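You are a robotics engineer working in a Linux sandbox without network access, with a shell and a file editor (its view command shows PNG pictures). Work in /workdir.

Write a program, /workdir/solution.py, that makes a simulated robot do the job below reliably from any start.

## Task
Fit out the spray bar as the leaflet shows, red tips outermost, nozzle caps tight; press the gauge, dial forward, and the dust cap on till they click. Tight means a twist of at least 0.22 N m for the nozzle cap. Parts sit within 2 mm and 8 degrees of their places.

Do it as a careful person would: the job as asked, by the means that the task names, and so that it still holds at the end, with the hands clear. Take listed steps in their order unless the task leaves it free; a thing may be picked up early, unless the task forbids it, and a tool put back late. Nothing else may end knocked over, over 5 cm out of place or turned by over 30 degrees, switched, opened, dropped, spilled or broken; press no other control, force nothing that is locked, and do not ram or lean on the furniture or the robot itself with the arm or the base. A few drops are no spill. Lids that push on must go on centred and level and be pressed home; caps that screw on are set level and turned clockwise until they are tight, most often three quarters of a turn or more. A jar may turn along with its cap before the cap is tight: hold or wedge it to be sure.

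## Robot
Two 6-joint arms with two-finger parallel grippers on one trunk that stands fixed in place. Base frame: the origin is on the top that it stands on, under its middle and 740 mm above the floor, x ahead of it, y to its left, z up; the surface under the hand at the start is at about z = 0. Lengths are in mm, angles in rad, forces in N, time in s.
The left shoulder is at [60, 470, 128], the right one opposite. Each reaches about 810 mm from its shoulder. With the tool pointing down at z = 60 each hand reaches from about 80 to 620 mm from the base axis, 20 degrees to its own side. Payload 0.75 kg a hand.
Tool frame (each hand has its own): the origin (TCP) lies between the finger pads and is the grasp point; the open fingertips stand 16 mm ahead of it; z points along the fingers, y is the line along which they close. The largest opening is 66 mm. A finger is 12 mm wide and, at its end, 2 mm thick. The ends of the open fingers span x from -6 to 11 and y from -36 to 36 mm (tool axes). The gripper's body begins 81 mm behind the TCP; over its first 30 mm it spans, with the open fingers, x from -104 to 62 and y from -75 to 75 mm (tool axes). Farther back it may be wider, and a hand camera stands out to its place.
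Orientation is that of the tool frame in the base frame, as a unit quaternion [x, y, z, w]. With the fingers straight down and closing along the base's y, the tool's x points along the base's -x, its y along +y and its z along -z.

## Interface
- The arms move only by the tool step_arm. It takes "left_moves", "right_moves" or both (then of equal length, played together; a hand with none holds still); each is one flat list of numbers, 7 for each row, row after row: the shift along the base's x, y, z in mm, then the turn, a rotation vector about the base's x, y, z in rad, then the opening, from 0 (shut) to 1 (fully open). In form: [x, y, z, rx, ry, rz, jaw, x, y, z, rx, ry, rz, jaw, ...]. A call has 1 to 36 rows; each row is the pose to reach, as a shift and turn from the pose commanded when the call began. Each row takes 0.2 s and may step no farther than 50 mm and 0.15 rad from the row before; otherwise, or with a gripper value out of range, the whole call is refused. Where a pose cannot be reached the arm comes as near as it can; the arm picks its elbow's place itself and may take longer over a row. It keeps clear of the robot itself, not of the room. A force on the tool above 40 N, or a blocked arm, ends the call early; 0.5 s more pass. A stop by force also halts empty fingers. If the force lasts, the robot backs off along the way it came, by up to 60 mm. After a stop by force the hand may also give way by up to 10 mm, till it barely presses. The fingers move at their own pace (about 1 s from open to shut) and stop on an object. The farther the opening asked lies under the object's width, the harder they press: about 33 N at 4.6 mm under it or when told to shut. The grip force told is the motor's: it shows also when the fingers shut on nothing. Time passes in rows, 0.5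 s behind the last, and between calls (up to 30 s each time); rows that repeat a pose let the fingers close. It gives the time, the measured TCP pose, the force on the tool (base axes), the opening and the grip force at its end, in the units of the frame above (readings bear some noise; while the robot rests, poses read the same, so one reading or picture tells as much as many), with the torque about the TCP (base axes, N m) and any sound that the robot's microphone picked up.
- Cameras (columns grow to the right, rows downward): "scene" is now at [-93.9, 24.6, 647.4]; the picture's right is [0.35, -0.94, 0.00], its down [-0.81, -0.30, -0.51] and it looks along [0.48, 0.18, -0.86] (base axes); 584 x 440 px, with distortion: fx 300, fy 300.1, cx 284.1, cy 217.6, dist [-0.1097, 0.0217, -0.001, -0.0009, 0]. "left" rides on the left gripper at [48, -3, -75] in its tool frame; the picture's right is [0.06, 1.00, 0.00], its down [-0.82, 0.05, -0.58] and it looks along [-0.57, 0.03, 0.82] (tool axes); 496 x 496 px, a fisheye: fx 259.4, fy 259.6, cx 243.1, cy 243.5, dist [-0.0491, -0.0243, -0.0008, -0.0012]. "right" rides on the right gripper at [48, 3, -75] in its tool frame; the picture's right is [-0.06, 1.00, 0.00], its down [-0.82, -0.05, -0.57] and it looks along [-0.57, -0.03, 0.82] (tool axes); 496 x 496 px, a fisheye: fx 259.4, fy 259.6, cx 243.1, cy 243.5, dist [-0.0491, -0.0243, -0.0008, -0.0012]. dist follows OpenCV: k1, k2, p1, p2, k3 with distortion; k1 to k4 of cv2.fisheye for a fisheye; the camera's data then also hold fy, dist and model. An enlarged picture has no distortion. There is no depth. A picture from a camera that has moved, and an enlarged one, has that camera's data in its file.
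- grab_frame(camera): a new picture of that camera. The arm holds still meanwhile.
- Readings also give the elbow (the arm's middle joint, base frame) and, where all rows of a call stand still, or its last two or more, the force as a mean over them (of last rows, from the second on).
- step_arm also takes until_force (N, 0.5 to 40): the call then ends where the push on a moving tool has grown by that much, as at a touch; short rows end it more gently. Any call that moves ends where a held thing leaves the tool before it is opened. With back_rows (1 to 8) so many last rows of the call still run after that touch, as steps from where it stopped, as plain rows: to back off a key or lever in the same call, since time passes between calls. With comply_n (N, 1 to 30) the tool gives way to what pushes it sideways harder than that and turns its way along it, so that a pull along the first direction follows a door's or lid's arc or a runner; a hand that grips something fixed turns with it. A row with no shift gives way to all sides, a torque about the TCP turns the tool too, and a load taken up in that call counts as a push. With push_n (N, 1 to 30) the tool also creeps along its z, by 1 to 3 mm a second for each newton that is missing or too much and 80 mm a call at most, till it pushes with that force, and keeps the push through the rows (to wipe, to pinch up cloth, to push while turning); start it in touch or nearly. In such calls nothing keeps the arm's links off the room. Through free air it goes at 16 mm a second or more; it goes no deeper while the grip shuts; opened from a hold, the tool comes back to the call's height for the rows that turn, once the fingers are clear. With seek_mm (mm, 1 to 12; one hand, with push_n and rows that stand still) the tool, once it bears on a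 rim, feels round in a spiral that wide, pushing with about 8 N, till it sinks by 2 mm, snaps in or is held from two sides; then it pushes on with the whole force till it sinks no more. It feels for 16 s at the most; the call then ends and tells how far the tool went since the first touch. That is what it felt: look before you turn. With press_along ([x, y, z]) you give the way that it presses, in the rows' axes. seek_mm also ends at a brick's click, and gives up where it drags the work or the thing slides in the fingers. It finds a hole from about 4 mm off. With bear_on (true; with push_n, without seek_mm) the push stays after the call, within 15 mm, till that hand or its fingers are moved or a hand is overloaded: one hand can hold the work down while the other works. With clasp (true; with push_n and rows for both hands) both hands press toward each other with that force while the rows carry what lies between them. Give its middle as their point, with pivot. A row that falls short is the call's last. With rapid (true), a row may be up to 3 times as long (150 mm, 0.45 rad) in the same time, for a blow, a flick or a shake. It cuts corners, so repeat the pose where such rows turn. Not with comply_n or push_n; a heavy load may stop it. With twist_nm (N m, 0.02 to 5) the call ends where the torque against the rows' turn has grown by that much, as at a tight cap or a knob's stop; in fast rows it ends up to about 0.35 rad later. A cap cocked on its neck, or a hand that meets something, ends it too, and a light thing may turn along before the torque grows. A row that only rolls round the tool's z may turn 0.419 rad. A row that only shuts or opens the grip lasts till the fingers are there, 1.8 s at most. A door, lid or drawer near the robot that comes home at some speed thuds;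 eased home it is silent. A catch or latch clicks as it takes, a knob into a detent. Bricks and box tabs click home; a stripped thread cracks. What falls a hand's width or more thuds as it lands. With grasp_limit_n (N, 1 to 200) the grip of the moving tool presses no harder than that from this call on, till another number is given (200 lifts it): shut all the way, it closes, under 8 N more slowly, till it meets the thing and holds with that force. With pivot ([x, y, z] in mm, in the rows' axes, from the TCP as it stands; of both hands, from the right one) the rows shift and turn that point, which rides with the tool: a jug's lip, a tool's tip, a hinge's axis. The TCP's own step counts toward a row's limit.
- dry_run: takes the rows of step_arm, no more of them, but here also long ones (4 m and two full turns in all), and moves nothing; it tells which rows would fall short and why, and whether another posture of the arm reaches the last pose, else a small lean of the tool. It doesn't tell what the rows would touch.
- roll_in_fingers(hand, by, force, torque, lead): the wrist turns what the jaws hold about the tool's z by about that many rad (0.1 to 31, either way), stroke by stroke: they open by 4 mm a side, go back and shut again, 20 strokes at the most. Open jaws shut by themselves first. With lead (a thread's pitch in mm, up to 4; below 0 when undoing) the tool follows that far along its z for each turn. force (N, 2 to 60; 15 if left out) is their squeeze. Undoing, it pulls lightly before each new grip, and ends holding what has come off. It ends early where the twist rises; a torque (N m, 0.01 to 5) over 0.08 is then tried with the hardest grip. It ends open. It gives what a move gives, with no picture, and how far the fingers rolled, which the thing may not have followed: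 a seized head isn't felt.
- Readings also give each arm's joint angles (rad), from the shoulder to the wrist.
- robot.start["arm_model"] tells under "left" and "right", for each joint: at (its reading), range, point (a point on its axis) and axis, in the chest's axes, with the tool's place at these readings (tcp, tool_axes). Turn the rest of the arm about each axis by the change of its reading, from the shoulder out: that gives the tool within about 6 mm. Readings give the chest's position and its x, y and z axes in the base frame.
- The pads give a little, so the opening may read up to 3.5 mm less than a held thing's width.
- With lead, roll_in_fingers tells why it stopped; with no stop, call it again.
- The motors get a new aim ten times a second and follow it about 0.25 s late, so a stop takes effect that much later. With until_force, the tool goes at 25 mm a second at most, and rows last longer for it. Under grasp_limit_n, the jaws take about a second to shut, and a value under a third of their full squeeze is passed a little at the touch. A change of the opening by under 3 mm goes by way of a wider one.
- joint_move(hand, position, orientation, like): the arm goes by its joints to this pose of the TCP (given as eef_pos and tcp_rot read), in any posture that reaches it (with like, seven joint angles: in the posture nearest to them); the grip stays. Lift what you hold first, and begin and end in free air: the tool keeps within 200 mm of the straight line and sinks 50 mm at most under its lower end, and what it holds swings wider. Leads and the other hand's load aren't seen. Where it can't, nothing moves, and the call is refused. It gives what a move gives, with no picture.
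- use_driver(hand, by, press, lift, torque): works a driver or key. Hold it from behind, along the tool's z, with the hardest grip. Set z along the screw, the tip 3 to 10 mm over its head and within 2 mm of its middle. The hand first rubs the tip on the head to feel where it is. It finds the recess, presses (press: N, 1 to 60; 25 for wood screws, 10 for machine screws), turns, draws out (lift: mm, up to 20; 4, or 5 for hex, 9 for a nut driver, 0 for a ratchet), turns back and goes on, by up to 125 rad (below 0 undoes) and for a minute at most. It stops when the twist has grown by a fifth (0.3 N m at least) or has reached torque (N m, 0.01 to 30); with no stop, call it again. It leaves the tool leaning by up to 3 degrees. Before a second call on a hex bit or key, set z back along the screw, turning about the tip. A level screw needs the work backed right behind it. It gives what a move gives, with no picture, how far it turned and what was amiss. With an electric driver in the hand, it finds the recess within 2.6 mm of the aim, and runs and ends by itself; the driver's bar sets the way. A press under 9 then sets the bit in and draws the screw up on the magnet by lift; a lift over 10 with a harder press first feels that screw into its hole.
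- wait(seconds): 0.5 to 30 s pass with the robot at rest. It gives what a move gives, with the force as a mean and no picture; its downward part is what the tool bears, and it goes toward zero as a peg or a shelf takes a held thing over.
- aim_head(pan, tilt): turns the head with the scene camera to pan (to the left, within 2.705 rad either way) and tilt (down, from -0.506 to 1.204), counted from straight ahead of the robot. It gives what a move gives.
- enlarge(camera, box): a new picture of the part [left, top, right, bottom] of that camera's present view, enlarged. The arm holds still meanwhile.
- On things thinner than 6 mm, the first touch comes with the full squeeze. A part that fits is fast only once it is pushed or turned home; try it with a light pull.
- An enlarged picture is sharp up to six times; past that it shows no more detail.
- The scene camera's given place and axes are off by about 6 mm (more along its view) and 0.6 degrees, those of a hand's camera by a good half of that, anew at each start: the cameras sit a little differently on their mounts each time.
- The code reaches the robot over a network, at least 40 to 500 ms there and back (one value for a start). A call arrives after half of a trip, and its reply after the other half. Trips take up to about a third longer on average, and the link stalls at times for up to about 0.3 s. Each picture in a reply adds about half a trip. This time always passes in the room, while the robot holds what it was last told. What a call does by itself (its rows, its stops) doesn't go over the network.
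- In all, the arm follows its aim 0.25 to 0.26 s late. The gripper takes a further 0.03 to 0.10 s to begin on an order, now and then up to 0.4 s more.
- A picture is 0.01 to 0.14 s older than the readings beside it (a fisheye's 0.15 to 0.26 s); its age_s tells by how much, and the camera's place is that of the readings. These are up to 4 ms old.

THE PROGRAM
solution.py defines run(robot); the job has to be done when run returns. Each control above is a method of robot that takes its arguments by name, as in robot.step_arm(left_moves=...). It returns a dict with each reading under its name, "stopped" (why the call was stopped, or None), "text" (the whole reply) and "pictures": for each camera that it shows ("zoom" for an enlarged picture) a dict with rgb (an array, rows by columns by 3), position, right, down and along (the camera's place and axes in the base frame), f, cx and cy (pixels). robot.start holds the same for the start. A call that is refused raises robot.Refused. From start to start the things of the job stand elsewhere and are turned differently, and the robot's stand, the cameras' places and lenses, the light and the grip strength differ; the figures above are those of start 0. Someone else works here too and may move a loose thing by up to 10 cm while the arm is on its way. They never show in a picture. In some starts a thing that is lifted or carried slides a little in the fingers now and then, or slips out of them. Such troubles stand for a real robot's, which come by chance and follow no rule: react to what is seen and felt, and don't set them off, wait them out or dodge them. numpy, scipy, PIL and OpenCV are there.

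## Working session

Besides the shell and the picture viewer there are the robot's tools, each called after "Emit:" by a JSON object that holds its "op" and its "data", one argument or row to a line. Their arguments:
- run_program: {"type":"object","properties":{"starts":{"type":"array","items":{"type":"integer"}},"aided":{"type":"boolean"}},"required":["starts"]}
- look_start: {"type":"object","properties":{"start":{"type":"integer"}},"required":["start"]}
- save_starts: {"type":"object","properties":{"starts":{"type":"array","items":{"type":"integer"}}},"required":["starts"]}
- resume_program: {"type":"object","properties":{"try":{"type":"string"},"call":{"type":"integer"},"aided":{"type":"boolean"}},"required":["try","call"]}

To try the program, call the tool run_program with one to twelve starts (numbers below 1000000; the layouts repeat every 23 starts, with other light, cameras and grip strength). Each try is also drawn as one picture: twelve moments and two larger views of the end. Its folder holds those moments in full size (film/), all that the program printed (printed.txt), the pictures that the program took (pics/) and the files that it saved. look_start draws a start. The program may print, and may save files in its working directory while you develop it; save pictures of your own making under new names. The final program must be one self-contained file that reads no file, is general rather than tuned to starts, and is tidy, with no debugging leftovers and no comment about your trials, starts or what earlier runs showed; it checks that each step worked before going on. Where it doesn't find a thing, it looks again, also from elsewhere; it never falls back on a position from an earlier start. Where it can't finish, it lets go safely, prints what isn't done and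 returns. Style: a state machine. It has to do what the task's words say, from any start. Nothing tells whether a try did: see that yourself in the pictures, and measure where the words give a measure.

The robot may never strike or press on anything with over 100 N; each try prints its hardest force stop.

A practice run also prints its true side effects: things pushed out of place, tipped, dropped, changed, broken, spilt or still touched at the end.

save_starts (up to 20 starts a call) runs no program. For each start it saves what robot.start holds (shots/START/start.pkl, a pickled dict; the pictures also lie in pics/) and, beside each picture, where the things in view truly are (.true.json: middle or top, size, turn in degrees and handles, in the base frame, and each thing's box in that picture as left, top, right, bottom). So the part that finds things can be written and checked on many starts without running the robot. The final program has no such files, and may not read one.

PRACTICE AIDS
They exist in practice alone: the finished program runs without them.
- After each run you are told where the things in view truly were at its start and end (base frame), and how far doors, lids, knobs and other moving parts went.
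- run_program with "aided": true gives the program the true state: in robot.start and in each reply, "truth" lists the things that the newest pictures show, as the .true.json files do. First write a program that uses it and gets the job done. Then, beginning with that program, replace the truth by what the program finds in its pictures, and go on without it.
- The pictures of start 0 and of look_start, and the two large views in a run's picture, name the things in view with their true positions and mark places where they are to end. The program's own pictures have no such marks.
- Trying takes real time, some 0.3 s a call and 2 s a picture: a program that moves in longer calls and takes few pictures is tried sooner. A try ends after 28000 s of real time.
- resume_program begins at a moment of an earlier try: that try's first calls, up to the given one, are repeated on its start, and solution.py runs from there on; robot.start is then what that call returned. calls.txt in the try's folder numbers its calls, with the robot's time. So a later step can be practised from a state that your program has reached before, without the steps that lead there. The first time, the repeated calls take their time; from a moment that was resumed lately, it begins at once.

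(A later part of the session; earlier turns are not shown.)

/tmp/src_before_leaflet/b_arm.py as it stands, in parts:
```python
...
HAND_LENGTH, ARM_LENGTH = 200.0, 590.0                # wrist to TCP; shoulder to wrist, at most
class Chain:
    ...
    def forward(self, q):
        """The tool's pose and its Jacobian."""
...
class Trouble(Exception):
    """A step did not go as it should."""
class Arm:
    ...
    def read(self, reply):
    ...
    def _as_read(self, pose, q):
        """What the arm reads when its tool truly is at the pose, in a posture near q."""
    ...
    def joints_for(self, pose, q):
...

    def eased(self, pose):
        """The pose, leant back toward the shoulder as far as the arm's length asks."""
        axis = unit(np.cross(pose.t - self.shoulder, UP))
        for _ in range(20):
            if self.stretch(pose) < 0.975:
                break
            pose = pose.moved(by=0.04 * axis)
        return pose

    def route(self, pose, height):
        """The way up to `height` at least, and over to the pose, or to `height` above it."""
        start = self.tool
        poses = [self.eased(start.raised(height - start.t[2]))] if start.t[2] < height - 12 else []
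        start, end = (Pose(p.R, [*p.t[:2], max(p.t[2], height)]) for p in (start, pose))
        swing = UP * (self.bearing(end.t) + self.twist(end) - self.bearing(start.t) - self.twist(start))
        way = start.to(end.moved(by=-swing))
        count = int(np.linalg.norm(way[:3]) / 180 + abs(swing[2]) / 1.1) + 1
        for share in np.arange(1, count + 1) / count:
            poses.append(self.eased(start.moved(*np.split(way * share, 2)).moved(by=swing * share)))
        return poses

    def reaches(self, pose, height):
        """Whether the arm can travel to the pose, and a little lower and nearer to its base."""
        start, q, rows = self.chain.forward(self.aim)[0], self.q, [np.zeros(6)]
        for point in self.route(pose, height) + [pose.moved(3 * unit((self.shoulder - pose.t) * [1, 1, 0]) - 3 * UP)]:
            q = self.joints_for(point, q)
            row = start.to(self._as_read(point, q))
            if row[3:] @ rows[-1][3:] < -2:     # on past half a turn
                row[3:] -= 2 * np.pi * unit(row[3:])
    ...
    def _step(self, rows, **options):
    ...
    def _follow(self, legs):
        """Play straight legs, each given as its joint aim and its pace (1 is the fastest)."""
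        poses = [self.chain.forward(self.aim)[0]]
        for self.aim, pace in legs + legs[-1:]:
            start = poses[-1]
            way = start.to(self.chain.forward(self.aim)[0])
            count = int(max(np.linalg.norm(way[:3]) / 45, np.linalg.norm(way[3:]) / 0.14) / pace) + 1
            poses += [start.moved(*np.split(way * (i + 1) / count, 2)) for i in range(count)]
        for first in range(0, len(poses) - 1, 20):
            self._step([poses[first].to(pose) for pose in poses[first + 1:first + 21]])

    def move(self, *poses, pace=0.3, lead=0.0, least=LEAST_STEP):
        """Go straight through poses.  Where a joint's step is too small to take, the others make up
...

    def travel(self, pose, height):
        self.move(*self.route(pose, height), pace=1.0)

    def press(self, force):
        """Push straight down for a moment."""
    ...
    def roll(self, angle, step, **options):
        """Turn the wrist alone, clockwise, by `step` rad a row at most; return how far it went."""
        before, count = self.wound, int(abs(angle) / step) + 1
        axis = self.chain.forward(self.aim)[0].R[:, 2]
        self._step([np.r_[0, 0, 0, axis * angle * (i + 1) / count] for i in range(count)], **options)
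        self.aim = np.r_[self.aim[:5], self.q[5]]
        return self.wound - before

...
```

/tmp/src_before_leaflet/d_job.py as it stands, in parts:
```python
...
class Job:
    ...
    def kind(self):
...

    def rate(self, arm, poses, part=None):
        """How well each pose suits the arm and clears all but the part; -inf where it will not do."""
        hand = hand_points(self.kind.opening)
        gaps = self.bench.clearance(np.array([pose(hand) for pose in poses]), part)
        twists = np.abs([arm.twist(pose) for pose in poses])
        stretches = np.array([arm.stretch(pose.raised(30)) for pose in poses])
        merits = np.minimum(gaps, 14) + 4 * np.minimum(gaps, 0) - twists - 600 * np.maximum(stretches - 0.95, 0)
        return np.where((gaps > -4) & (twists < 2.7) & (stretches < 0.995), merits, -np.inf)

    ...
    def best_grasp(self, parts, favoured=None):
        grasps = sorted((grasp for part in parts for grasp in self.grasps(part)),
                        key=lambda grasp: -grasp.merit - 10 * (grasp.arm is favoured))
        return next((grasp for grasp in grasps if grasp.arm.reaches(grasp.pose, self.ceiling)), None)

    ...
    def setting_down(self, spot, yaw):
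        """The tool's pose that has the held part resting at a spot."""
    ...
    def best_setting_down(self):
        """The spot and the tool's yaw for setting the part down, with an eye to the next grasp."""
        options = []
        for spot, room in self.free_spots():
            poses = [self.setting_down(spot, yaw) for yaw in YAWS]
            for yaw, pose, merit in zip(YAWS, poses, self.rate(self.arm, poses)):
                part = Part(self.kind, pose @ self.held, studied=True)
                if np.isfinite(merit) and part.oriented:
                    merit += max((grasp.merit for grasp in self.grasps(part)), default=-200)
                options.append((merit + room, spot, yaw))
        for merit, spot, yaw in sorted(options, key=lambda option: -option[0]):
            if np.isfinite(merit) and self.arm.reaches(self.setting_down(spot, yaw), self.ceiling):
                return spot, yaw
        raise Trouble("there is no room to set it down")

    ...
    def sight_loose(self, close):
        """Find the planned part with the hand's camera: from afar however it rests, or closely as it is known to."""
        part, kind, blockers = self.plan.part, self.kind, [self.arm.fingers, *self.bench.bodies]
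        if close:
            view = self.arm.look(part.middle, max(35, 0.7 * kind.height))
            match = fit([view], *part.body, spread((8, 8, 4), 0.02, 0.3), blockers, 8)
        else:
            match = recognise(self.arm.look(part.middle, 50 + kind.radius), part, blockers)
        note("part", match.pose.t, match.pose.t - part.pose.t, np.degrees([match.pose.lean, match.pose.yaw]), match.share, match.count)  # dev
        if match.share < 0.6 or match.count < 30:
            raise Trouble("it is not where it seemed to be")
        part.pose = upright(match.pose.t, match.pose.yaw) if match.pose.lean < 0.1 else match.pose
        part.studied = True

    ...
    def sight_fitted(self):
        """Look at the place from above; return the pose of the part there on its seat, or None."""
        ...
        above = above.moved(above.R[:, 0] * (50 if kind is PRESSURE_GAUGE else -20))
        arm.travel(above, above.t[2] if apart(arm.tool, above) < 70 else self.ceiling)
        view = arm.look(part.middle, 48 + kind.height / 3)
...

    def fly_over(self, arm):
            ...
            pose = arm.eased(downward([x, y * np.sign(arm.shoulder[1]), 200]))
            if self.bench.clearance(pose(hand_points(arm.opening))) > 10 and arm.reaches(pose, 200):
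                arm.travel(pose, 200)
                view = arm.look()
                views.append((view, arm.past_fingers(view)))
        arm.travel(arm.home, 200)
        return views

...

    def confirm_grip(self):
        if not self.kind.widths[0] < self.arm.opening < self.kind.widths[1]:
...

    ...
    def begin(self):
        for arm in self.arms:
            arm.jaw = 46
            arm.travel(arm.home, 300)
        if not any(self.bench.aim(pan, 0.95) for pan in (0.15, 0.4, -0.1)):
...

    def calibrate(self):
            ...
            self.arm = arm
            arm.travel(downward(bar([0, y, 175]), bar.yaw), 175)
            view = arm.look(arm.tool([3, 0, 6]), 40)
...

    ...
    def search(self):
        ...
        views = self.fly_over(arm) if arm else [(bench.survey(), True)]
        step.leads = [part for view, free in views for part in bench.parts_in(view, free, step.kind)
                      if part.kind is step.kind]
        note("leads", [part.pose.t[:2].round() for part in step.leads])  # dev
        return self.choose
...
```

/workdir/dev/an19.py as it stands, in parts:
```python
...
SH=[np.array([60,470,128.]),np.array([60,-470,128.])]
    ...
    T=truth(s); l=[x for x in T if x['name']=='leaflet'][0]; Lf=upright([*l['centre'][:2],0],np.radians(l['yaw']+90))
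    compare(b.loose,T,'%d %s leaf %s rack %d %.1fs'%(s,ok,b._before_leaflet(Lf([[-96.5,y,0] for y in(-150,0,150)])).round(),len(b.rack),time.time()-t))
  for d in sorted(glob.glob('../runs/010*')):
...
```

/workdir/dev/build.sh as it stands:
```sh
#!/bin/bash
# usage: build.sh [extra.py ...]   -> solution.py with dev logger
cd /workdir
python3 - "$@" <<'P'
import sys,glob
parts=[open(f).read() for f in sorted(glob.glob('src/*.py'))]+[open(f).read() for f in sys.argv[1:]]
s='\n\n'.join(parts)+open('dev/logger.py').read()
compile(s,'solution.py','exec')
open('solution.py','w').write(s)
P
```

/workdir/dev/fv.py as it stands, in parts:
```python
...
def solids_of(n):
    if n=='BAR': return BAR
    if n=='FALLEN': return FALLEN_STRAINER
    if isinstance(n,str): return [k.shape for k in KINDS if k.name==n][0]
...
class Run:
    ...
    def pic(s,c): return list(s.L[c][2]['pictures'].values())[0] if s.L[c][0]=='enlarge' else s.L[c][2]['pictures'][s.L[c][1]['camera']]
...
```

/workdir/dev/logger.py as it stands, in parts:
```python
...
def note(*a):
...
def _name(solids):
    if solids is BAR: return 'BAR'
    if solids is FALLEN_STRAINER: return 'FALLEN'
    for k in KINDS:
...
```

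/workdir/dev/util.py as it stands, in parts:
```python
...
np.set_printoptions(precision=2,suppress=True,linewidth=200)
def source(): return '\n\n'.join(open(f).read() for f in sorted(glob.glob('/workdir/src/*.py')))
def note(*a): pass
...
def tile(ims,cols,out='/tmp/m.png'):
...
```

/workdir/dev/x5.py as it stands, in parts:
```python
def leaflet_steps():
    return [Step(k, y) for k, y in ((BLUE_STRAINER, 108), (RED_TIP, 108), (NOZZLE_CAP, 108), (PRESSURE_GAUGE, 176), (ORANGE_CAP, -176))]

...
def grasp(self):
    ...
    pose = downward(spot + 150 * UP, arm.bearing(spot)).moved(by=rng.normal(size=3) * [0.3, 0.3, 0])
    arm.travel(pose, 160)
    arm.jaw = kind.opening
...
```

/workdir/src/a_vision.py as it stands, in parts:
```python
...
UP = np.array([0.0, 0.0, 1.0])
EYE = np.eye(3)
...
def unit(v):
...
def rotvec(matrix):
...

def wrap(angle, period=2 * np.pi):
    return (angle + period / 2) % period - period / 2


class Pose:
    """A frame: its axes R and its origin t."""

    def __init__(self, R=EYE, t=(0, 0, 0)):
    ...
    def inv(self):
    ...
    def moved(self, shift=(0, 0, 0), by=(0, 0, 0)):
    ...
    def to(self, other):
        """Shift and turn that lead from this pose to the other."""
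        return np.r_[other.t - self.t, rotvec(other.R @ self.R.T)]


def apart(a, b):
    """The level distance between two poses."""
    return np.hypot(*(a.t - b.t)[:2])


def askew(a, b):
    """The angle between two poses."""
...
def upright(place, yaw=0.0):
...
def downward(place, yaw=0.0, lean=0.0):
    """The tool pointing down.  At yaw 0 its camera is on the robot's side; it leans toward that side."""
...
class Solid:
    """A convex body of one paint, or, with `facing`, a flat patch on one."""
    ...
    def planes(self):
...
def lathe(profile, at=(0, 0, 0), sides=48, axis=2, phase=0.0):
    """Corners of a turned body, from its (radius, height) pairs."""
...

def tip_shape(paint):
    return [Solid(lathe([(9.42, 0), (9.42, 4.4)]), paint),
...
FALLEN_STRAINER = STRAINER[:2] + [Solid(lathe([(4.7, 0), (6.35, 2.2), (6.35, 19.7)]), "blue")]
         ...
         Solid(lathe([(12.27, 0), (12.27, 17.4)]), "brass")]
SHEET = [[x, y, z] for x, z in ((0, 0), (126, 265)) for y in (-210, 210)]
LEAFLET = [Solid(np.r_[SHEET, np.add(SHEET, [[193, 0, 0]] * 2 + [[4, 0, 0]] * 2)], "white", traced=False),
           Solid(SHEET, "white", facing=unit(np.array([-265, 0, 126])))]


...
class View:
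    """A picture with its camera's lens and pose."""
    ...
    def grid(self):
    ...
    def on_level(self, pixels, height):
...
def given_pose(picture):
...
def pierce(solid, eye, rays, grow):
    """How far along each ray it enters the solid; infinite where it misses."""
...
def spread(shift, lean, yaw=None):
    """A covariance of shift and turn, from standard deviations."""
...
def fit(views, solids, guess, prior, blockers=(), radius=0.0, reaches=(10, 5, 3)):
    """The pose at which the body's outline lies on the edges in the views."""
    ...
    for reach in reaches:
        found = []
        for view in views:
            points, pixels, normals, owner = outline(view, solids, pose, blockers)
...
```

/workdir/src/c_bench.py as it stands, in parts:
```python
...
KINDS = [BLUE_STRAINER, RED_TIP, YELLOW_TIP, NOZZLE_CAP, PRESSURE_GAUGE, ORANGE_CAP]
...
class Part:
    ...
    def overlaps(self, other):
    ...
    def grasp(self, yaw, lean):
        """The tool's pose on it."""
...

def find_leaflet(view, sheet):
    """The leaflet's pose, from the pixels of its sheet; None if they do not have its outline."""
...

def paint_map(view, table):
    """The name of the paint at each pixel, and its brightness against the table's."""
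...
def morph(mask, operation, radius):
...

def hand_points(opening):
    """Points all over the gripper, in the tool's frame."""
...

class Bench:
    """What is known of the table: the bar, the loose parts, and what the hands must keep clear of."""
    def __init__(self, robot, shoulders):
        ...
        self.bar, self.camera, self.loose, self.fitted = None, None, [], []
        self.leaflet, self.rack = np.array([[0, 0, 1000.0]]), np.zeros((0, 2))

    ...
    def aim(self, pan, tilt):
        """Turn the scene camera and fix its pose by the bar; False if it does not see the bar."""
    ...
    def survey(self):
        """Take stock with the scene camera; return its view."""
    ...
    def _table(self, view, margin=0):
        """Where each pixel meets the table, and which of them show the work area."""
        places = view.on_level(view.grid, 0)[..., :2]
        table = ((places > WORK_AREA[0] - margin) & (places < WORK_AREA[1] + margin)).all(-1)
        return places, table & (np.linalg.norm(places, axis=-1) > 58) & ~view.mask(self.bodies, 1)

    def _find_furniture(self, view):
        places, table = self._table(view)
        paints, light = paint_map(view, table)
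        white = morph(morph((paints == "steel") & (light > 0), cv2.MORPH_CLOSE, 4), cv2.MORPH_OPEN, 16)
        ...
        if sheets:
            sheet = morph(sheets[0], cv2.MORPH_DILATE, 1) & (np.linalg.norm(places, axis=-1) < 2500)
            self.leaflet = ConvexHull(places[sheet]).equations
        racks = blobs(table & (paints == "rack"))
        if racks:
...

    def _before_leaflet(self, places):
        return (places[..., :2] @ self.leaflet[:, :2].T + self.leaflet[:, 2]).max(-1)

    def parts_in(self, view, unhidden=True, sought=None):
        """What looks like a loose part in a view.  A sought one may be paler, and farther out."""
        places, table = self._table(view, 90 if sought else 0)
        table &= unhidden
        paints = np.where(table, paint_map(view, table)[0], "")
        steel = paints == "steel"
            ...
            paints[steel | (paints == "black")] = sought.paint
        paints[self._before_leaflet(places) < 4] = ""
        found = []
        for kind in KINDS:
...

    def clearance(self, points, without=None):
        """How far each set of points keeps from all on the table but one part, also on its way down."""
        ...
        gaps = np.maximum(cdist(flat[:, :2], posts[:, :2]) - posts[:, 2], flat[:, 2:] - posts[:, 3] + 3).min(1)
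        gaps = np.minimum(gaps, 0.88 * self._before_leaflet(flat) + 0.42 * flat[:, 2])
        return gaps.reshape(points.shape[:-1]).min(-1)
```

```bash
cd /workdir && cat > /tmp/ed.py <<'P'
def sub(f,a,b,n=1):
    s=open(f).read(); assert s.count(a)>=1,(f,a); open(f,'w').write(s.replace(a,b) if n==0 else s.replace(a,b,n))
A,B,C,D=('/workdir/src/'+x for x in ('a_vision.py','b_arm.py','c_bench.py','d_job.py'))
P
python3 - <<'P'
exec(open('/tmp/ed.py').read())
sub(A,'''SHEET = [[x, y, z] for x, z in ((0, 0), (126, 265)) for y in (-210, 210)]
LEAFLET = [Solid(np.r_[SHEET, np.add(SHEET, [[193, 0, 0]] * 2 + [[4, 0, 0]] * 2)], "white", traced=False),
           Solid(SHEET, "white", facing=unit(np.array([-265, 0, 126])))]
''','''LEAFLET = np.array([[x, y, z] for x, z in ((0, 0), (146, 265), (150, 265), (190, 0)) for y in (-210, 210)])
SHEET, STAND = Solid(LEAFLET[:4], "white", facing=-EYE[0]), Solid(LEAFLET, "white")
''')
sub(A,'''        return np.r_[other.t - self.t, rotvec(other.R @ self.R.T)]
''','''        return np.r_[other.t - self.t, rotvec(other.R @ self.R.T)]

    def toward(self, other, shares):
        """Poses at these shares of the straight way to the other."""
        way = self.to(other)
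        return [self.moved(way[:3] * share, way[3:] * share) for share in shares]
''')
sub(A,'''def wrap(angle, period=2 * np.pi):
    return (angle + period / 2) % period - period / 2
''','''def wrap(angle, period=2 * np.pi):
    return (angle + period / 2) % period - period / 2


def fractions(count):
    return np.arange(1, count + 1) / count
''')
# arm
sub(B,'''        way = start.to(end.moved(by=-swing))
        count = int(np.linalg.norm(way[:3]) / 180 + abs(swing[2]) / 1.1) + 1
        for share in np.arange(1, count + 1) / count:
            poses.append(self.eased(start.moved(*np.split(way * share, 2)).moved(by=swing * share)))
        return poses

    def reaches(self, pose, height):
        """Whether the arm can travel to the pose, and a little lower and nearer to its base."""
        start, q, rows = self.chain.forward(self.aim)[0], self.q, [np.zeros(6)]
        for point in self.route(pose, height) + [pose.moved(3 * unit((self.shoulder - pose.t) * [1, 1, 0]) - 3 * UP)]:
            q = self.joints_for(point, q)
            row = start.to(self._as_read(point, q))
''','''        shares = fractions(int(np.linalg.norm(end.t - start.t) / 180 + abs(swing[2]) / 1.1) + 1)
        return poses + [self.eased(point.moved(by=swing * share))
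                        for share, point in zip(shares, start.toward(end.moved(by=-swing), shares))]

    def reaches(self, poses):
        """Whether the arm can go through the poses."""
        start, q, rows = self.chain.forward(self.aim)[0], self.q, [np.zeros(6)]
        for pose in poses:
            q = self.joints_for(pose, q)
            row = start.to(self._as_read(pose, q))
''')
sub(B,'''            start = poses[-1]
            way = start.to(self.chain.forward(self.aim)[0])
            count = int(max(np.linalg.norm(way[:3]) / 45, np.linalg.norm(way[3:]) / 0.14) / pace) + 1
            poses += [start.moved(*np.split(way * (i + 1) / count, 2)) for i in range(count)]
''','''            start, end = poses[-1], self.chain.forward(self.aim)[0]
            rows = max(np.linalg.norm(end.t - start.t) / 45, askew(start, end) / 0.14) / pace
            poses += start.toward(end, fractions(int(rows) + 1))
''')
sub(B,'''    def travel(self, pose, height):
        self.move(*self.route(pose, height), pace=1.0)

''','')
sub(B,'''        before, count = self.wound, int(abs(angle) / step) + 1
        axis = self.chain.forward(self.aim)[0].R[:, 2]
        self._step([np.r_[0, 0, 0, axis * angle * (i + 1) / count] for i in range(count)], **options)
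''','''        before, way = self.wound, np.r_[0, 0, 0, angle * self.chain.forward(self.aim)[0].R[:, 2]]
        self._step(np.outer(fractions(int(abs(angle) / step) + 1), way), **options)
''')
sub(B,'''    def eased(self, pose):''','''    def bulk(self, poses, opening):
        """For each pose of the tool, points all over the hand and under the forearm."""
        hand, ring, sets = hand_points(opening), lathe([(45, -40)], sides=6), []
        for pose in poses:
            span = pose([0, 0, -HAND_LENGTH]) - self.shoulder
            rise = np.sqrt(max(ARM_LENGTH ** 2 - span @ span, 0)) * unit(UP * (span @ span) - span * span[2])
            forearm = self.shoulder + span + np.outer(fractions(4), (rise - span) / 2)
            sets.append(np.r_[pose(hand), (forearm[:, None] + ring).reshape(-1, 3)])
        return np.array(sets)

    def eased(self, pose):''')
s=open(C).read(); i=s.index('def hand_points'); j=s.index('class Bench'); hp=s[i:j]; open(C,'w').write(s[:i]+s[j:])
sub(A,'def tip_shape(paint):',hp+'def tip_shape(paint):')
s=open(C).read(); i=s.index('def find_leaflet'); j=s.index('def paint_map')
open(C,'w').write(s[:i]+'''def find_leaflet(view, blob):
    """The leaflet's pose, if the white blob is its sheet; else None."""
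    middle = view.on_level(view.grid[blob].mean(0), SHEET.middle[2])
    guesses = [upright(middle, yaw) @ Pose(t=-SHEET.middle) for yaw in (-0.4, -0.2, 0, 0.2, 0.4)]
    match = max((fit([view], [SHEET], guess, spread((60, 60, 1), 0.002, 0.3), radius=70, reaches=(12, 8, 5, 3))
                 for guess in guesses), key=lambda match: match.score)
    note("leaflet", match.pose.t, match.pose.yaw, match.share)  # dev
    return match.pose if match.share > 0.4 else None


'''+s[j:])
sub(C,'self.leaflet, self.rack = np.array([[0, 0, 1000.0]]), np.zeros((0, 2))','self.leaflet, self.rack = Pose(t=[9000, 0, 0]), np.zeros((0, 2))')
sub(C,'''        """Where each pixel meets the table, and which of them show the work area."""''','''        """The pixels in which the work area lies."""''')
sub(C,'''        return places, table & (np''','''        return table & (np''')
sub(C,'''        places, table = self._table(view)
''','''        table = self._table(view)
''')
sub(C,'''            sheet = morph(sheets[0], cv2.MORPH_DILATE, 1) & (np.linalg.norm(places, axis=-1) < 2500)
            self.leaflet = ConvexHull(places[sheet]).equations
''','''            self.leaflet = find_leaflet(view, sheets[0]) or self.leaflet
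''')
sub(C,'''    def _before_leaflet(self, places):
        return (places[..., :2] @ self.leaflet[:, :2].T + self.leaflet[:, 2]).max(-1)

''','')
sub(C,'''        places, table = self._table(view, 90 if sought else 0)
        table &= unhidden
''','''        table = self._table(view, 90 if sought else 0) & unhidden
        rays = view.rays(view.grid[table]) @ self.leaflet.R
        table[table] = np.isinf(pierce(STAND, self.leaflet.inv(view.pose.t), rays, 4))
''')
sub(C,'''        paints[self._before_leaflet(places) < 4] = ""
''','')
sub(C,'''    def clearance(self, points, without=None):''','''    def off_leaflet(self, points):
        """How far each point keeps from the leaflet, at least."""
        return (self.leaflet.inv(points) @ STAND.planes[:, :3].T + STAND.planes[:, 3]).max(-1)

    def clearance(self, points, without=None):''')
sub(C,'''        gaps = np.minimum(gaps, 0.88 * self._before_leaflet(flat) + 0.42 * flat[:, 2])
        return gaps.reshape(points.shape[:-1]).min(-1)''','''        return np.minimum(gaps.reshape(points.shape[:-1]), self.off_leaflet(points)).min(-1)''')
# job
sub(D,'''YAWS = ''','''HIGHEST = 330.0         # of the TCP on its way: over the leaflet
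YAWS = ''')
sub(D,'''    def rate(self, arm, poses, part=None):
        """How well each pose suits the arm and clears all but the part; -inf where it will not do."""
        hand = hand_points(self.kind.opening)
        gaps = self.bench.clearance(np.array([pose(hand) for pose in poses]), part)
''','''    def route(self, arm, pose, height):
        """A way to `height` over the pose.  It climbs, and ends higher, as far as the leaflet asks."""
        def clear(poses):
            return self.bench.off_leaflet(arm.bulk(poses, arm.opening)).min() > 15

        ends = []
        for level in np.linspace(height, HIGHEST, 6):
            route = arm.route(pose, level)
            if clear([point for a, b in zip([arm.tool] + route, route) for point in a.toward(b, fractions(5))]):
                break
            ends += route[-1:] if clear(route[-1:]) else []
        if level > height: note("climb", level, [float(end.t[2]) for end in ends[:1]])  # dev
        return route + ends[:1]

    def reaches(self, arm, pose):
        """Whether the arm can travel to the pose, and go a little lower and nearer to its base."""
        beyond = pose.moved(3 * unit((arm.shoulder - pose.t) * [1, 1, 0]) - 3 * UP)
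        return arm.reaches(self.route(arm, pose, self.ceiling) + [beyond])

    def rate(self, arm, poses, part=None):
        """How well each pose suits the arm and clears all but the part; -inf where it will not do."""
        gaps = self.bench.clearance(arm.bulk(poses, self.kind.opening), part)
''')
sub(D,'grasp.arm.reaches(grasp.pose, self.ceiling)','self.reaches(grasp.arm, grasp.pose)')
sub(D,'self.arm.reaches(self.setting_down(spot, yaw), self.ceiling)','self.reaches(self.arm, self.setting_down(spot, yaw))')
sub(D,'arm.travel(above, above.t[2] if apart(arm.tool, above) < 70 else self.ceiling)','self.travel(above, above.t[2] if apart(arm.tool, above) < 70 else None)')
sub(D,'''            if self.bench.clearance(pose(hand_points(arm.opening))) > 10 and arm.reaches(pose, 200):
                arm.travel(pose, 200)
''','''            if self.bench.clearance(arm.bulk([pose], arm.opening))[0] > 15 and self.reaches(arm, pose):
                self.travel(pose)
''')
sub(D,'arm.travel(arm.home, 200)','self.travel(arm.home)')
sub(D,'''            arm.jaw = 46
            arm.travel(arm.home, 300)''','''            self.arm, arm.jaw = arm, 46
            self.travel(arm.home, arm.home.t[2])''')
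sub(D,'arm.travel(downward(bar([0, y, 175]), bar.yaw), 175)','self.travel(downward(bar([0, y, 175]), bar.yaw))')
s=open(D).read()
import re
s=re.sub(r'(?:self\.)?arm\.travel\((.*), self\.ceiling\)',r'self.travel(\1)',s); open(D,'w').write(s)
sub(D,'''    def confirm_grip(self):''','''    def travel(self, pose, height=None):
        self.arm.move(*self.route(self.arm, pose, height or self.ceiling), pace=1.0)

    def confirm_grip(self):''')
sub(D,'''        if match.share < 0.6 or match.count < 30:
            raise Trouble("it is not where it seemed to be")''','''        if match.share < 0.53 or match.count < 30:
            self.step.failed += [self.plan] * (match.share < 0.35 and not close)    # no second look for so little
            raise Trouble("it is not where it seemed to be")''')
sub(D,'''        step.leads = [part for view, free in views for part in bench.parts_in(view, free, step.kind)
                      if part.kind is step.kind]
''','''        known = bench.loose if step.searches <= 3 else []      # trusted at first to be what they seem
        step.leads = [part for view, free in views for part in bench.parts_in(view, free, step.kind)
                      if part.kind is step.kind and not any(part.overlaps(other) for other in known)]
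''')
sub('/workdir/dev/logger.py',"    if solids is FALLEN_STRAINER","    if solids[0] is SHEET: return 'SHEET'\n    if solids is FALLEN_STRAINER")
sub('/workdir/dev/fv.py',"    if n=='FALLEN'","    if n=='SHEET': return [SHEET]\n    if n=='FALLEN'")
sub('/workdir/dev/x5.py',"    arm.travel(pose, 160)","    self.travel(pose, 160)")
P
grep -n "travel" src/*.py; cd dev; sed -i 's/b._before_leaflet(Lf(\[\[-96.5,y,0\] for y in(-150,0,150)\]))/b.off_leaflet(Lf([[-96.5,y,0] for y in(-150,0,150)]))/' an19.py; python3 an19.py | cut -c1-170; python3 an29.py | cut -c1-200
```

```text
src/d_job.py:133:        """Whether the arm can travel to the pose, and go a little lower and nearer to its base."""
src/d_job.py:264:        self.travel(above, above.t[2] if apart(arm.tool, above) < 70 else None)
src/d_job.py:281:                self.travel(pose)
src/d_job.py:284:        self.travel(arm.home)
src/d_job.py:289:    def travel(self, pose, height=None):
src/d_job.py:327:            self.travel(arm.home, arm.home.t[2])
src/d_job.py:337:            self.travel(downward(bar([0, y, 175]), bar.yaw))
src/d_job.py:347:            self.travel(arm.home)
src/d_job.py:383:        self.travel(above.moved(above.R[:, 0] * (50 if self.kind is PRESSURE_GAUGE else 0)))
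src/d_job.py:391:            self.travel(arm.home)
src/d_job.py:398:            self.travel(plan.pose)
src/d_job.py:425:        self.travel(self.setting_down(spot, yaw))
src/d_job.py:440:        self.travel(self.over_place(HOVER + 28))
src/d_job.py:539:        self.travel(self.arm.home)
0 True leaf [0. 0. 1.] rack 121 1.6s 14 max dev 7  FALSE gauge [  6. 520.  38.]
1 True leaf [6. 6. 5.] rack 117 1.3s 14 max dev 9 
2 True leaf [2. 1. 1.] rack 115 1.3s 14 max dev 5 
3 True leaf [4. 2. 1.] rack 132 1.4s 14 max dev 8 
4 True leaf [ 0.  0. 43.] rack 107 1.2s 14 max dev 5  FALSE gauge [500. 649.  38.]
5 True leaf [6. 3. 0.] rack 109 1.3s 14 max dev 8 
6 True leaf [9. 7. 4.] rack 107 1.2s 14 max dev 11 
7 True leaf [7. 7. 7.] rack 111 1.2s 14 max dev 6 
8 True leaf [0. 0. 0.] rack 108 1.1s 14 max dev 5 
9 True leaf [6. 5. 4.] rack 115 1.3s 14 max dev 5 
10 True leaf [5. 5. 4.] rack 109 1.3s 14 max dev 6 
11 True leaf [14. 13. 11.] rack 119 1.3s 14 max dev 5 
12 True leaf [8. 6. 4.] rack 117 1.3s 14 max dev 13 
13 True leaf [2. 0. 1.] rack 111 1.3s 14 max dev 9 
14 True leaf [1. 1. 1.] rack 112 1.3s 14 max dev 6 
15 True leaf [10.  9.  8.] rack 106 1.3s 14 max dev 5  FALSE nozzle cap [ 597. -143.    9.] FALSE nozzle cap [599. -17.   9.]
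16 True leaf [5. 5. 5.] rack 109 1.2s 14 max dev 6 
17 True leaf [7. 5. 4.] rack 108 1.3s 14 max dev 6 
19 True leaf [4. 3. 1.] rack 117 1.2s 13 max dev 6  FALSE yellow tip [378. 353.   9.] MISS pressure gauge [388.0, 362.0, 38.0]
010_start0 leaf [0. 0. 1.] 14 max dev 6 
010_start11 leaf [15. 13. 11.] 14 max dev 5 
010_start15 leaf [10.  9.  8.] 14 max dev 6 
010_start19 leaf [4. 4. 3.] 14 max dev 6 
010_start3 leaf [4. 2. 1.] 14 max dev 9 
010_start8 leaf [-0. -0. -0.] 14 max dev 4 
[('s', [336.0, -59.0]), ('s', [363.0, 540.0]), ('s', [531.0, 793.0]), ('n', [404.0, 358.0]), ('n', [375.0, 554.0])]
1 20 ['strainer t81 d8', 'nozzle cap t180 d13', 'gauge t91 d24', 'dust cap t90 d17']
[('s', [254.0, 544.0]), ('s', [515.0, 793.0]), ('n', [381.0, 511.0]), ('n', [263.0, 559.0])]
2 18 ['strainer t180 d22', 'red tip t105 d11', 'nozzle cap t180 d4', 'gauge t91 d20', 'dust cap[-86.0, 118.0] t90 d999']
[('s', [272.0, 513.0]), ('s', [518.0, 794.0]), ('n', [411.0, 593.0]), ('n', [620.0, 791.0]), ('n', [282.0, 526.0])]
4 18 ['strainer[290.0, 535.0] t81 d29', 'red tip t105 d21', 'yellow tip[262.0, 757.0] t0 d196', 'yellow tip t0 d20', 'nozzle cap t180 d15', 'gauge[397.0, 597.0] t91 d29', 'dust cap t180 d14']
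[('s', [357.0, -10.0]), ('s', [145.0, 612.0]), ('s', [527.0, 786.0]), ('s', [590.0, 788.0]), ('n', [305.0, 439.0]), ('n', [151.0, 629.0]), ('n', [543.0, 807.0])]
6 20 ['strainer t81 d17', 'red tip t105 d5', 'yellow tip t105 d10']
[('n', [208.0, 304.0])]
7 16 ['strainer t180 d6', 'red tip t104 d4', 'gauge t91 d12', 'dust cap t90 d9']
[('s', [295.0, 555.0]), ('s', [424.0, 461.0]), ('n', [306.0, 570.0]), ('n', [439.0, 473.0])]
9 16 ['strainer t81 d15', 'red tip t105 d3', 'gauge[456.0, 477.0] t141 d999', 'dust cap t90 d14']
```

```bash
cd /workdir && python3 - <<'P'
exec(open('/tmp/ed.py').read())
sub(C,'''        rays = view.rays(view.grid[table]) @ self.leaflet.R
        table[table] = np.isinf(pierce(STAND, self.leaflet.inv(view.pose.t), rays, 4))
''','')
sub(C,'''        found = []
        for kind in KINDS:''','''        entries = pierce(STAND, self.leaflet.inv(view.pose.t), view.rays(view.grid[table]) @ self.leaflet.R, 4)
        paints[table] = np.where(np.isinf(entries), paints[table], "")
        found = []
        for kind in KINDS:''')
P
cd dev; python3 an19.py | cut -c1-170 | grep "FALSE\|MISS"; cat > an32.py <<'P'
from fv import *
from an19 import SH
# phantoms in the hand lookouts of run 019, with the 3D leaflet
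class Fake:
    def __init__(s,R,calls): s.R=R; s.calls=list(calls)
    def __getattr__(s,n): return lambda **kw: s.R.L[s.calls.pop(0)][2]
ims=[]
for s in (1,4,7):
    R=Run('019_start%d'%s); i=[k for k,l in enumerate(R.L) if l[0]=='aim_head'][0]
    looks=[k for k,l in enumerate(R.L) if l[0]=='grab_frame' and l[1]['camera']!='scene'][2:]
    for c in looks[:10]:
        cs=[k for k,l in enumerate(R.L[:c]) if l[0]=='grab_frame' and l[1]['camera']=='scene'][-1]
        B=Bench(Fake(R,[i,i+1,i+2,cs]),SH); B.aim(.15,.95); B.survey()
        hand=R.L[c][1]['camera']
        # camera pose: nominal correction from the latest fit of this hand
        f=[f for f in R.F if f['call']<c and R.L[f['call']][1]['camera']==hand][-1]
        corr=Pose(*f['view'])@given_pose(R.pic(f['call'])).inv
        v=View(R.pic(c),corr@given_pose(R.pic(c)))
        e=np.isfinite(pierce(STAND,B.leaflet.inv(v.pose.t),v.rays(v.grid).reshape(-1,3)@B.leaflet.R,4)).reshape(496,496)
        if e.mean()>.03:
            im=R.pic(c)['rgb'].copy(); im[e]=im[e]*[1,.6,1]; ims.append(cv2.resize(im,(330,330)))
tile(ims[:12],4)
P
python3 an32.py
```

```text
4 True leaf [ 0.  0. 43.] rack 107 1.0s 14 max dev 5  FALSE gauge [500. 649.  38.]
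15 True leaf [10.  9.  8.] rack 106 1.0s 14 max dev 5  FALSE nozzle cap [ 597. -143.    9.] FALSE nozzle cap [599. -17.   9.]
```

View /tmp/m.png

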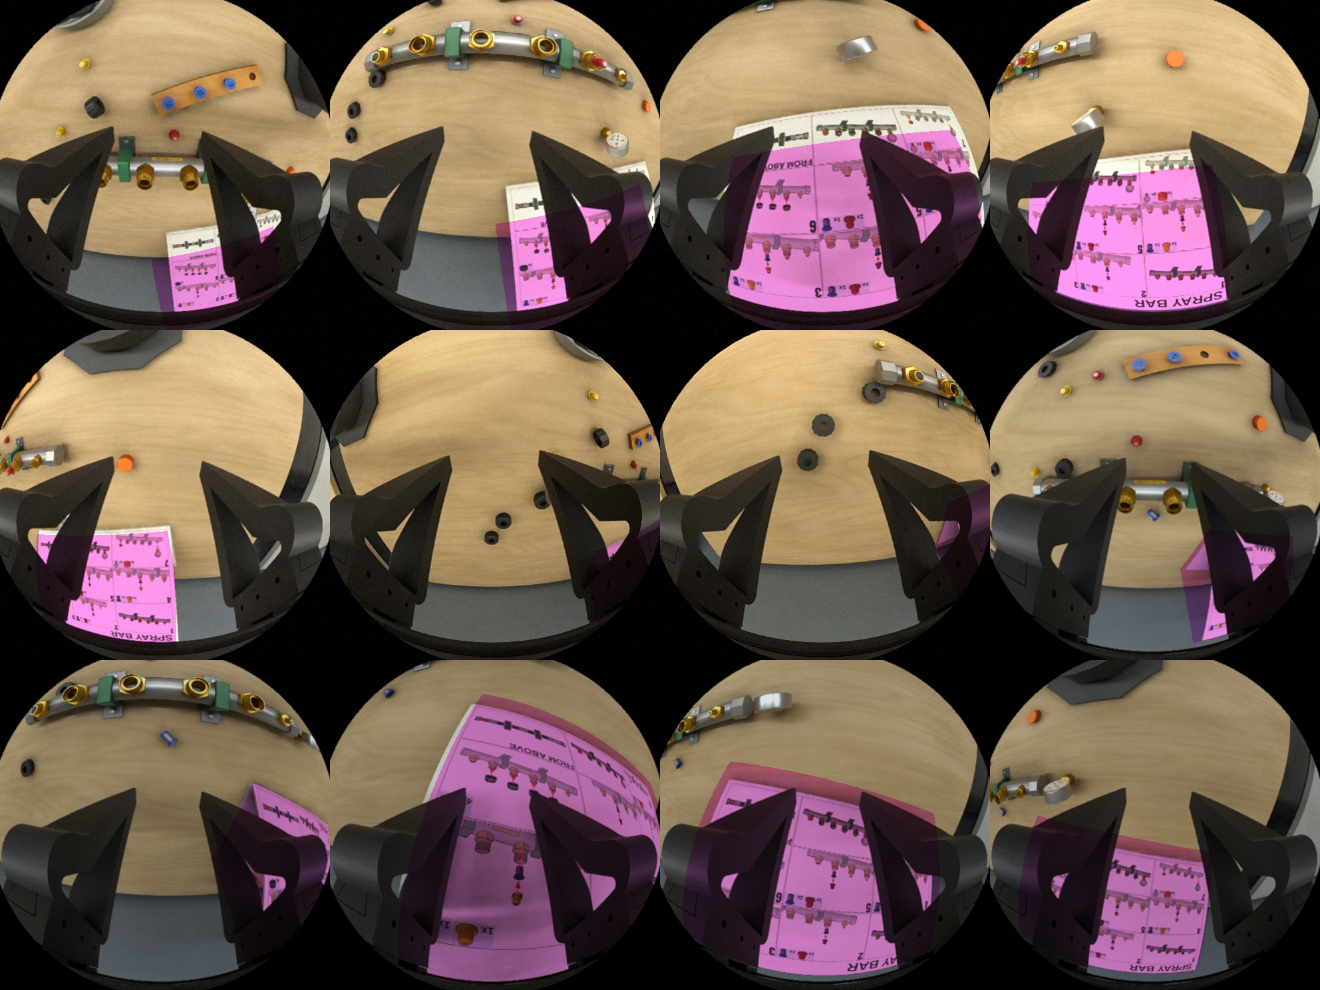

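```bash
cd /workdir && sed -i 's/for k, y in ((BLUE_STRAINER, 108), (RED_TIP, 108), (NOZZLE_CAP, 108), (PRESSURE_GAUGE/for k, y in ((BLUE_STRAINER, 108), (PRESSURE_GAUGE/' dev/x5.py && dev/build.sh dev/x5.py && head -3 dev/x5.py
```

```text
def leaflet_steps():
    return [Step(k, y) for k, y in ((BLUE_STRAINER, 108), (PRESSURE_GAUGE, 176), (ORANGE_CAP, -176))]
```

Emit:
{"op": "run_program", "data": {
  "starts": [4,10,13],
  "aided": true
}}

```text
start 4: the program crashed; ended at 274 s after 177 calls; force stops 0; side effects: none; picture: runs/020_start4/film.png
truly, at the start (base frame, mm): blue strainer middle [48.0, 268.0, 16.0], turned -70.0 degrees; blue strainer middle [65.0, 221.0, 16.0], turned -70.0 degrees; blue strainer middle [82.0, 174.0, 16.0], turned -70.0 degrees; blue strainer middle [99.0, 127.0, 16.0], turned -70.0 degrees; red cone tip middle [224.0, 126.0, 10.0], turned -81.0 degrees; yellow cone tip middle [129.0, 10.0, 10.0], turned -127.0 degrees; yellow cone tip middle [278.0, -85.0, 10.0], turned -96.0 degrees; red cone tip middle [111.0, 64.0, 10.0], turned -65.0 degrees; nozzle cap middle [74.0, -33.0, 9.0], turned -88.0 degrees; nozzle cap middle [271.0, -8.0, 9.0], turned -103.0 degrees; nozzle cap middle [405.0, -108.0, 9.0], turned -105.0 degrees; nozzle cap middle [262.0, -248.0, 9.0], turned -77.0 degrees; pressure gauge middle [305.0, 414.0, 38.0], turned -87.0 degrees; orange dust cap middle [162.0, 342.0, 9.0], turned -111.0 degrees; leaflet middle [524.0, 476.0, 133.0], turned -108.0 degrees; strainer rack middle [74.0, 197.0, 7.0], turned -70.0 degrees
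truly, at the end (base frame, mm): blue strainer middle [48.0, 268.0, 16.0], turned -70.0 degrees; blue strainer middle [300.0, 258.0, 63.0], turned -79.0 degrees; blue strainer middle [82.0, 174.0, 16.0], turned -70.0 degrees; blue strainer middle [99.0, 127.0, 16.0], turned -70.0 degrees; red cone tip middle [224.0, 126.0, 10.0], turned -81.0 degrees; yellow cone tip middle [129.0, 10.0, 10.0], turned -127.0 degrees; yellow cone tip middle [278.0, -85.0, 10.0], turned -96.0 degrees; red cone tip middle [111.0, 64.0, 10.0], turned -65.0 degrees; nozzle cap middle [74.0, -33.0, 9.0], turned -88.0 degrees; nozzle cap middle [271.0, -8.0, 9.0], turned -103.0 degrees; nozzle cap middle [405.0, -108.0, 9.0], turned -105.0 degrees; nozzle cap middle [262.0, -248.0, 9.0], turned -77.0 degrees; pressure gauge middle [182.0, 196.0, 38.0], turned -179.0 degrees; orange dust cap middle [162.0, 342.0, 9.0], turned -111.0 degrees; strainer rack middle [74.0, 197.0, 7.0], turned -70.0 degrees
strainer: forced drop
strainer: it is not where it seemed to be
gauge: forced drop
Traceback (most recent call last):
  File "solution.py", line 1687, in run
    try: _run(g)
         ~~~~^^^
  File "solution.py", line 1594, in run
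    Job(robot).run()
    ~~~~~~~~~~~~~~^^
  File "solution.py", line 1116, in run
    state = state()
  File "solution.py", line 1414, in inspect
    self.sight_loose(close=False)
    ~~~~~~~~~~~~~~~~^^^^^^^^^^^^^
  File "solution.py", line 1259, in sight_loose
    self.step.failed += [self.plan] * (match.share < 0.35 and not close)    # no second look for so little
                        ~~~~~~~~~~~~^~~~~~~~~~~~~~~~~~~~~~~~~~~~~~~~~~~~
TypeError: can't multiply sequence by non-int of type 'numpy.bool'

start 10: the program ran to its end; ended at 717 s after 693 calls; force stops 2, the hardest at 55 N; side effects: none; picture: runs/020_start10/film.png
truly, at the start (base frame, mm): blue strainer middle [175.0, 259.0, 16.0], turned -109.0 degrees; blue strainer middle [158.0, 212.0, 16.0], turned -109.0 degrees; blue strainer middle [142.0, 165.0, 16.0], turned -109.0 degrees; blue strainer middle [125.0, 118.0, 16.0], turned -109.0 degrees; red cone tip middle [251.0, 152.0, 10.0], turned -76.0 degrees; yellow cone tip middle [101.0, 11.0, 10.0], turned -111.0 degrees; yellow cone tip middle [305.0, -157.0, 10.0], turned -88.0 degrees; red cone tip middle [177.0, -16.0, 10.0], turned -52.0 degrees; nozzle cap middle [194.0, -183.0, 9.0], turned -64.0 degrees; nozzle cap middle [258.0, -121.0, 9.0], turned -63.0 degrees; nozzle cap middle [435.0, -167.0, 9.0], turned -122.0 degrees; nozzle cap middle [302.0, -222.0, 9.0], turned -83.0 degrees; pressure gauge middle [268.0, 474.0, 38.0], turned -105.0 degrees; orange dust cap middle [322.0, 456.0, 9.0], turned -63.0 degrees; leaflet middle [519.0, 373.0, 133.0], turned -101.0 degrees; strainer rack middle [150.0, 188.0, 7.0], turned -109.0 degrees
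truly, at the end (base frame, mm): blue strainer middle [175.0, 259.0, 16.0], turned -109.0 degrees; blue strainer middle [158.0, 212.0, 16.0], turned -109.0 degrees; blue strainer middle [300.0, 258.0, 63.0], turned 38.0 degrees; blue strainer middle [125.0, 118.0, 16.0], turned -109.0 degrees; red cone tip middle [284.0, 196.0, 10.0], turned -15.0 degrees; yellow cone tip middle [101.0, 11.0, 10.0], turned -111.0 degrees; yellow cone tip middle [305.0, -157.0, 10.0], turned -88.0 degrees; red cone tip middle [171.0, -9.0, 10.0], turned -59.0 degrees; nozzle cap middle [194.0, -183.0, 9.0], turned -64.0 degrees; nozzle cap middle [258.0, -121.0, 9.0], turned -63.0 degrees; nozzle cap middle [435.0, -167.0, 9.0], turned -122.0 degrees; nozzle cap middle [302.0, -222.0, 9.0], turned -83.0 degrees; pressure gauge middle [300.0, 326.0, 98.0], turned -90.0 degrees; orange dust cap middle [300.0, -26.0, 69.0], turned 17.0 degrees; leaflet middle [519.0, 373.0, 133.0], turned -101.0 degrees; strainer rack middle [150.0, 188.0, 7.0], turned -109.0 degrees
strainer: forced drop
strainer: the right arm was stopped: stopped in row 17 (right hand): the force on the tool passed its limit at 46 N (the readings are from after the stop) (hand on the other arm); the commanded pose is now the measured one
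strainer: the right arm was stopped: stopped in row 14 (right hand): the force on the tool passed its limit at 55 N (the readings are from after the stop) (hand on the other arm); the commanded pose is now the measured one
gauge: forced drop
gauge: the left arm was stopped: stopped in row 9 (left hand): the held thing left the tool; the commanded pose is now the measured one
gauge: it is not in its place
dust cap: forced drop

start 13: the program crashed; ended at 156 s after 92 calls; force stops 0; side effects: none; picture: runs/020_start13/film.png
truly, at the start (base frame, mm): blue strainer middle [55.0, 252.0, 16.0], turned -81.0 degrees; blue strainer middle [63.0, 202.0, 16.0], turned -81.0 degrees; blue strainer middle [71.0, 153.0, 16.0], turned -81.0 degrees; blue strainer middle [79.0, 104.0, 16.0], turned -81.0 degrees; red cone tip middle [195.0, 176.0, 10.0], turned -89.0 degrees; yellow cone tip middle [227.0, 15.0, 10.0], turned -68.0 degrees; yellow cone tip middle [114.0, 2.0, 10.0], turned -58.0 degrees; red cone tip middle [157.0, 31.0, 10.0], turned -69.0 degrees; nozzle cap middle [99.0, -132.0, 9.0], turned -119.0 degrees; nozzle cap middle [386.0, -100.0, 9.0], turned -75.0 degrees; nozzle cap middle [285.0, -142.0, 9.0], turned -120.0 degrees; nozzle cap middle [199.0, -179.0, 9.0], turned -106.0 degrees; pressure gauge middle [357.0, 330.0, 38.0], turned -55.0 degrees; orange dust cap middle [94.0, 346.0, 9.0], turned -95.0 degrees; strainer rack middle [67.0, 178.0, 7.0], turned -81.0 degrees; leaflet middle [606.0, 388.0, 133.0], turned -95.0 degrees
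truly, at the end (base frame, mm): blue strainer middle [55.0, 252.0, 16.0], turned -81.0 degrees; blue strainer middle [194.0, 96.0, 8.0], turned 19.0 degrees; blue strainer middle [71.0, 153.0, 16.0], turned -81.0 degrees; blue strainer middle [79.0, 104.0, 16.0], turned -81.0 degrees; red cone tip middle [195.0, 176.0, 10.0], turned -89.0 degrees; yellow cone tip middle [227.0, 15.0, 10.0], turned -68.0 degrees; yellow cone tip middle [114.0, 2.0, 10.0], turned -58.0 degrees; red cone tip middle [157.0, 31.0, 10.0], turned -69.0 degrees; nozzle cap middle [99.0, -132.0, 9.0], turned -119.0 degrees; nozzle cap middle [386.0, -100.0, 9.0], turned -75.0 degrees; nozzle cap middle [285.0, -142.0, 9.0], turned -120.0 degrees; nozzle cap middle [199.0, -179.0, 9.0], turned -106.0 degrees; pressure gauge middle [357.0, 330.0, 38.0], turned -55.0 degrees; orange dust cap middle [94.0, 346.0, 9.0], turned -95.0 degrees; strainer rack middle [67.0, 178.0, 7.0], turned -81.0 degrees
strainer: forced drop
Traceback (most recent call last):
  File "solution.py", line 1687, in run
    try: _run(g)
         ~~~~^^^
  File "solution.py", line 1594, in run
    Job(robot).run()
    ~~~~~~~~~~~~~~^^
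  File "solution.py", line 1116, in run
    state = state()
  File "solution.py", line 1605, in grasp
    state = _grasp(self)
  File "solution.py", line 1431, in grasp
    self.sight_loose(close=True)
    ~~~~~~~~~~~~~~~~^^^^^^^^^^^^
  File "solution.py", line 1259, in sight_loose
    self.step.failed += [self.plan] * (match.share < 0.35 and not close)    # no second look for so little
                        ~~~~~~~~~~~~^~~~~~~~~~~~~~~~~~~~~~~~~~~~~~~~~~~~
TypeError: can't multiply sequence by non-int of type 'numpy.bool'
```

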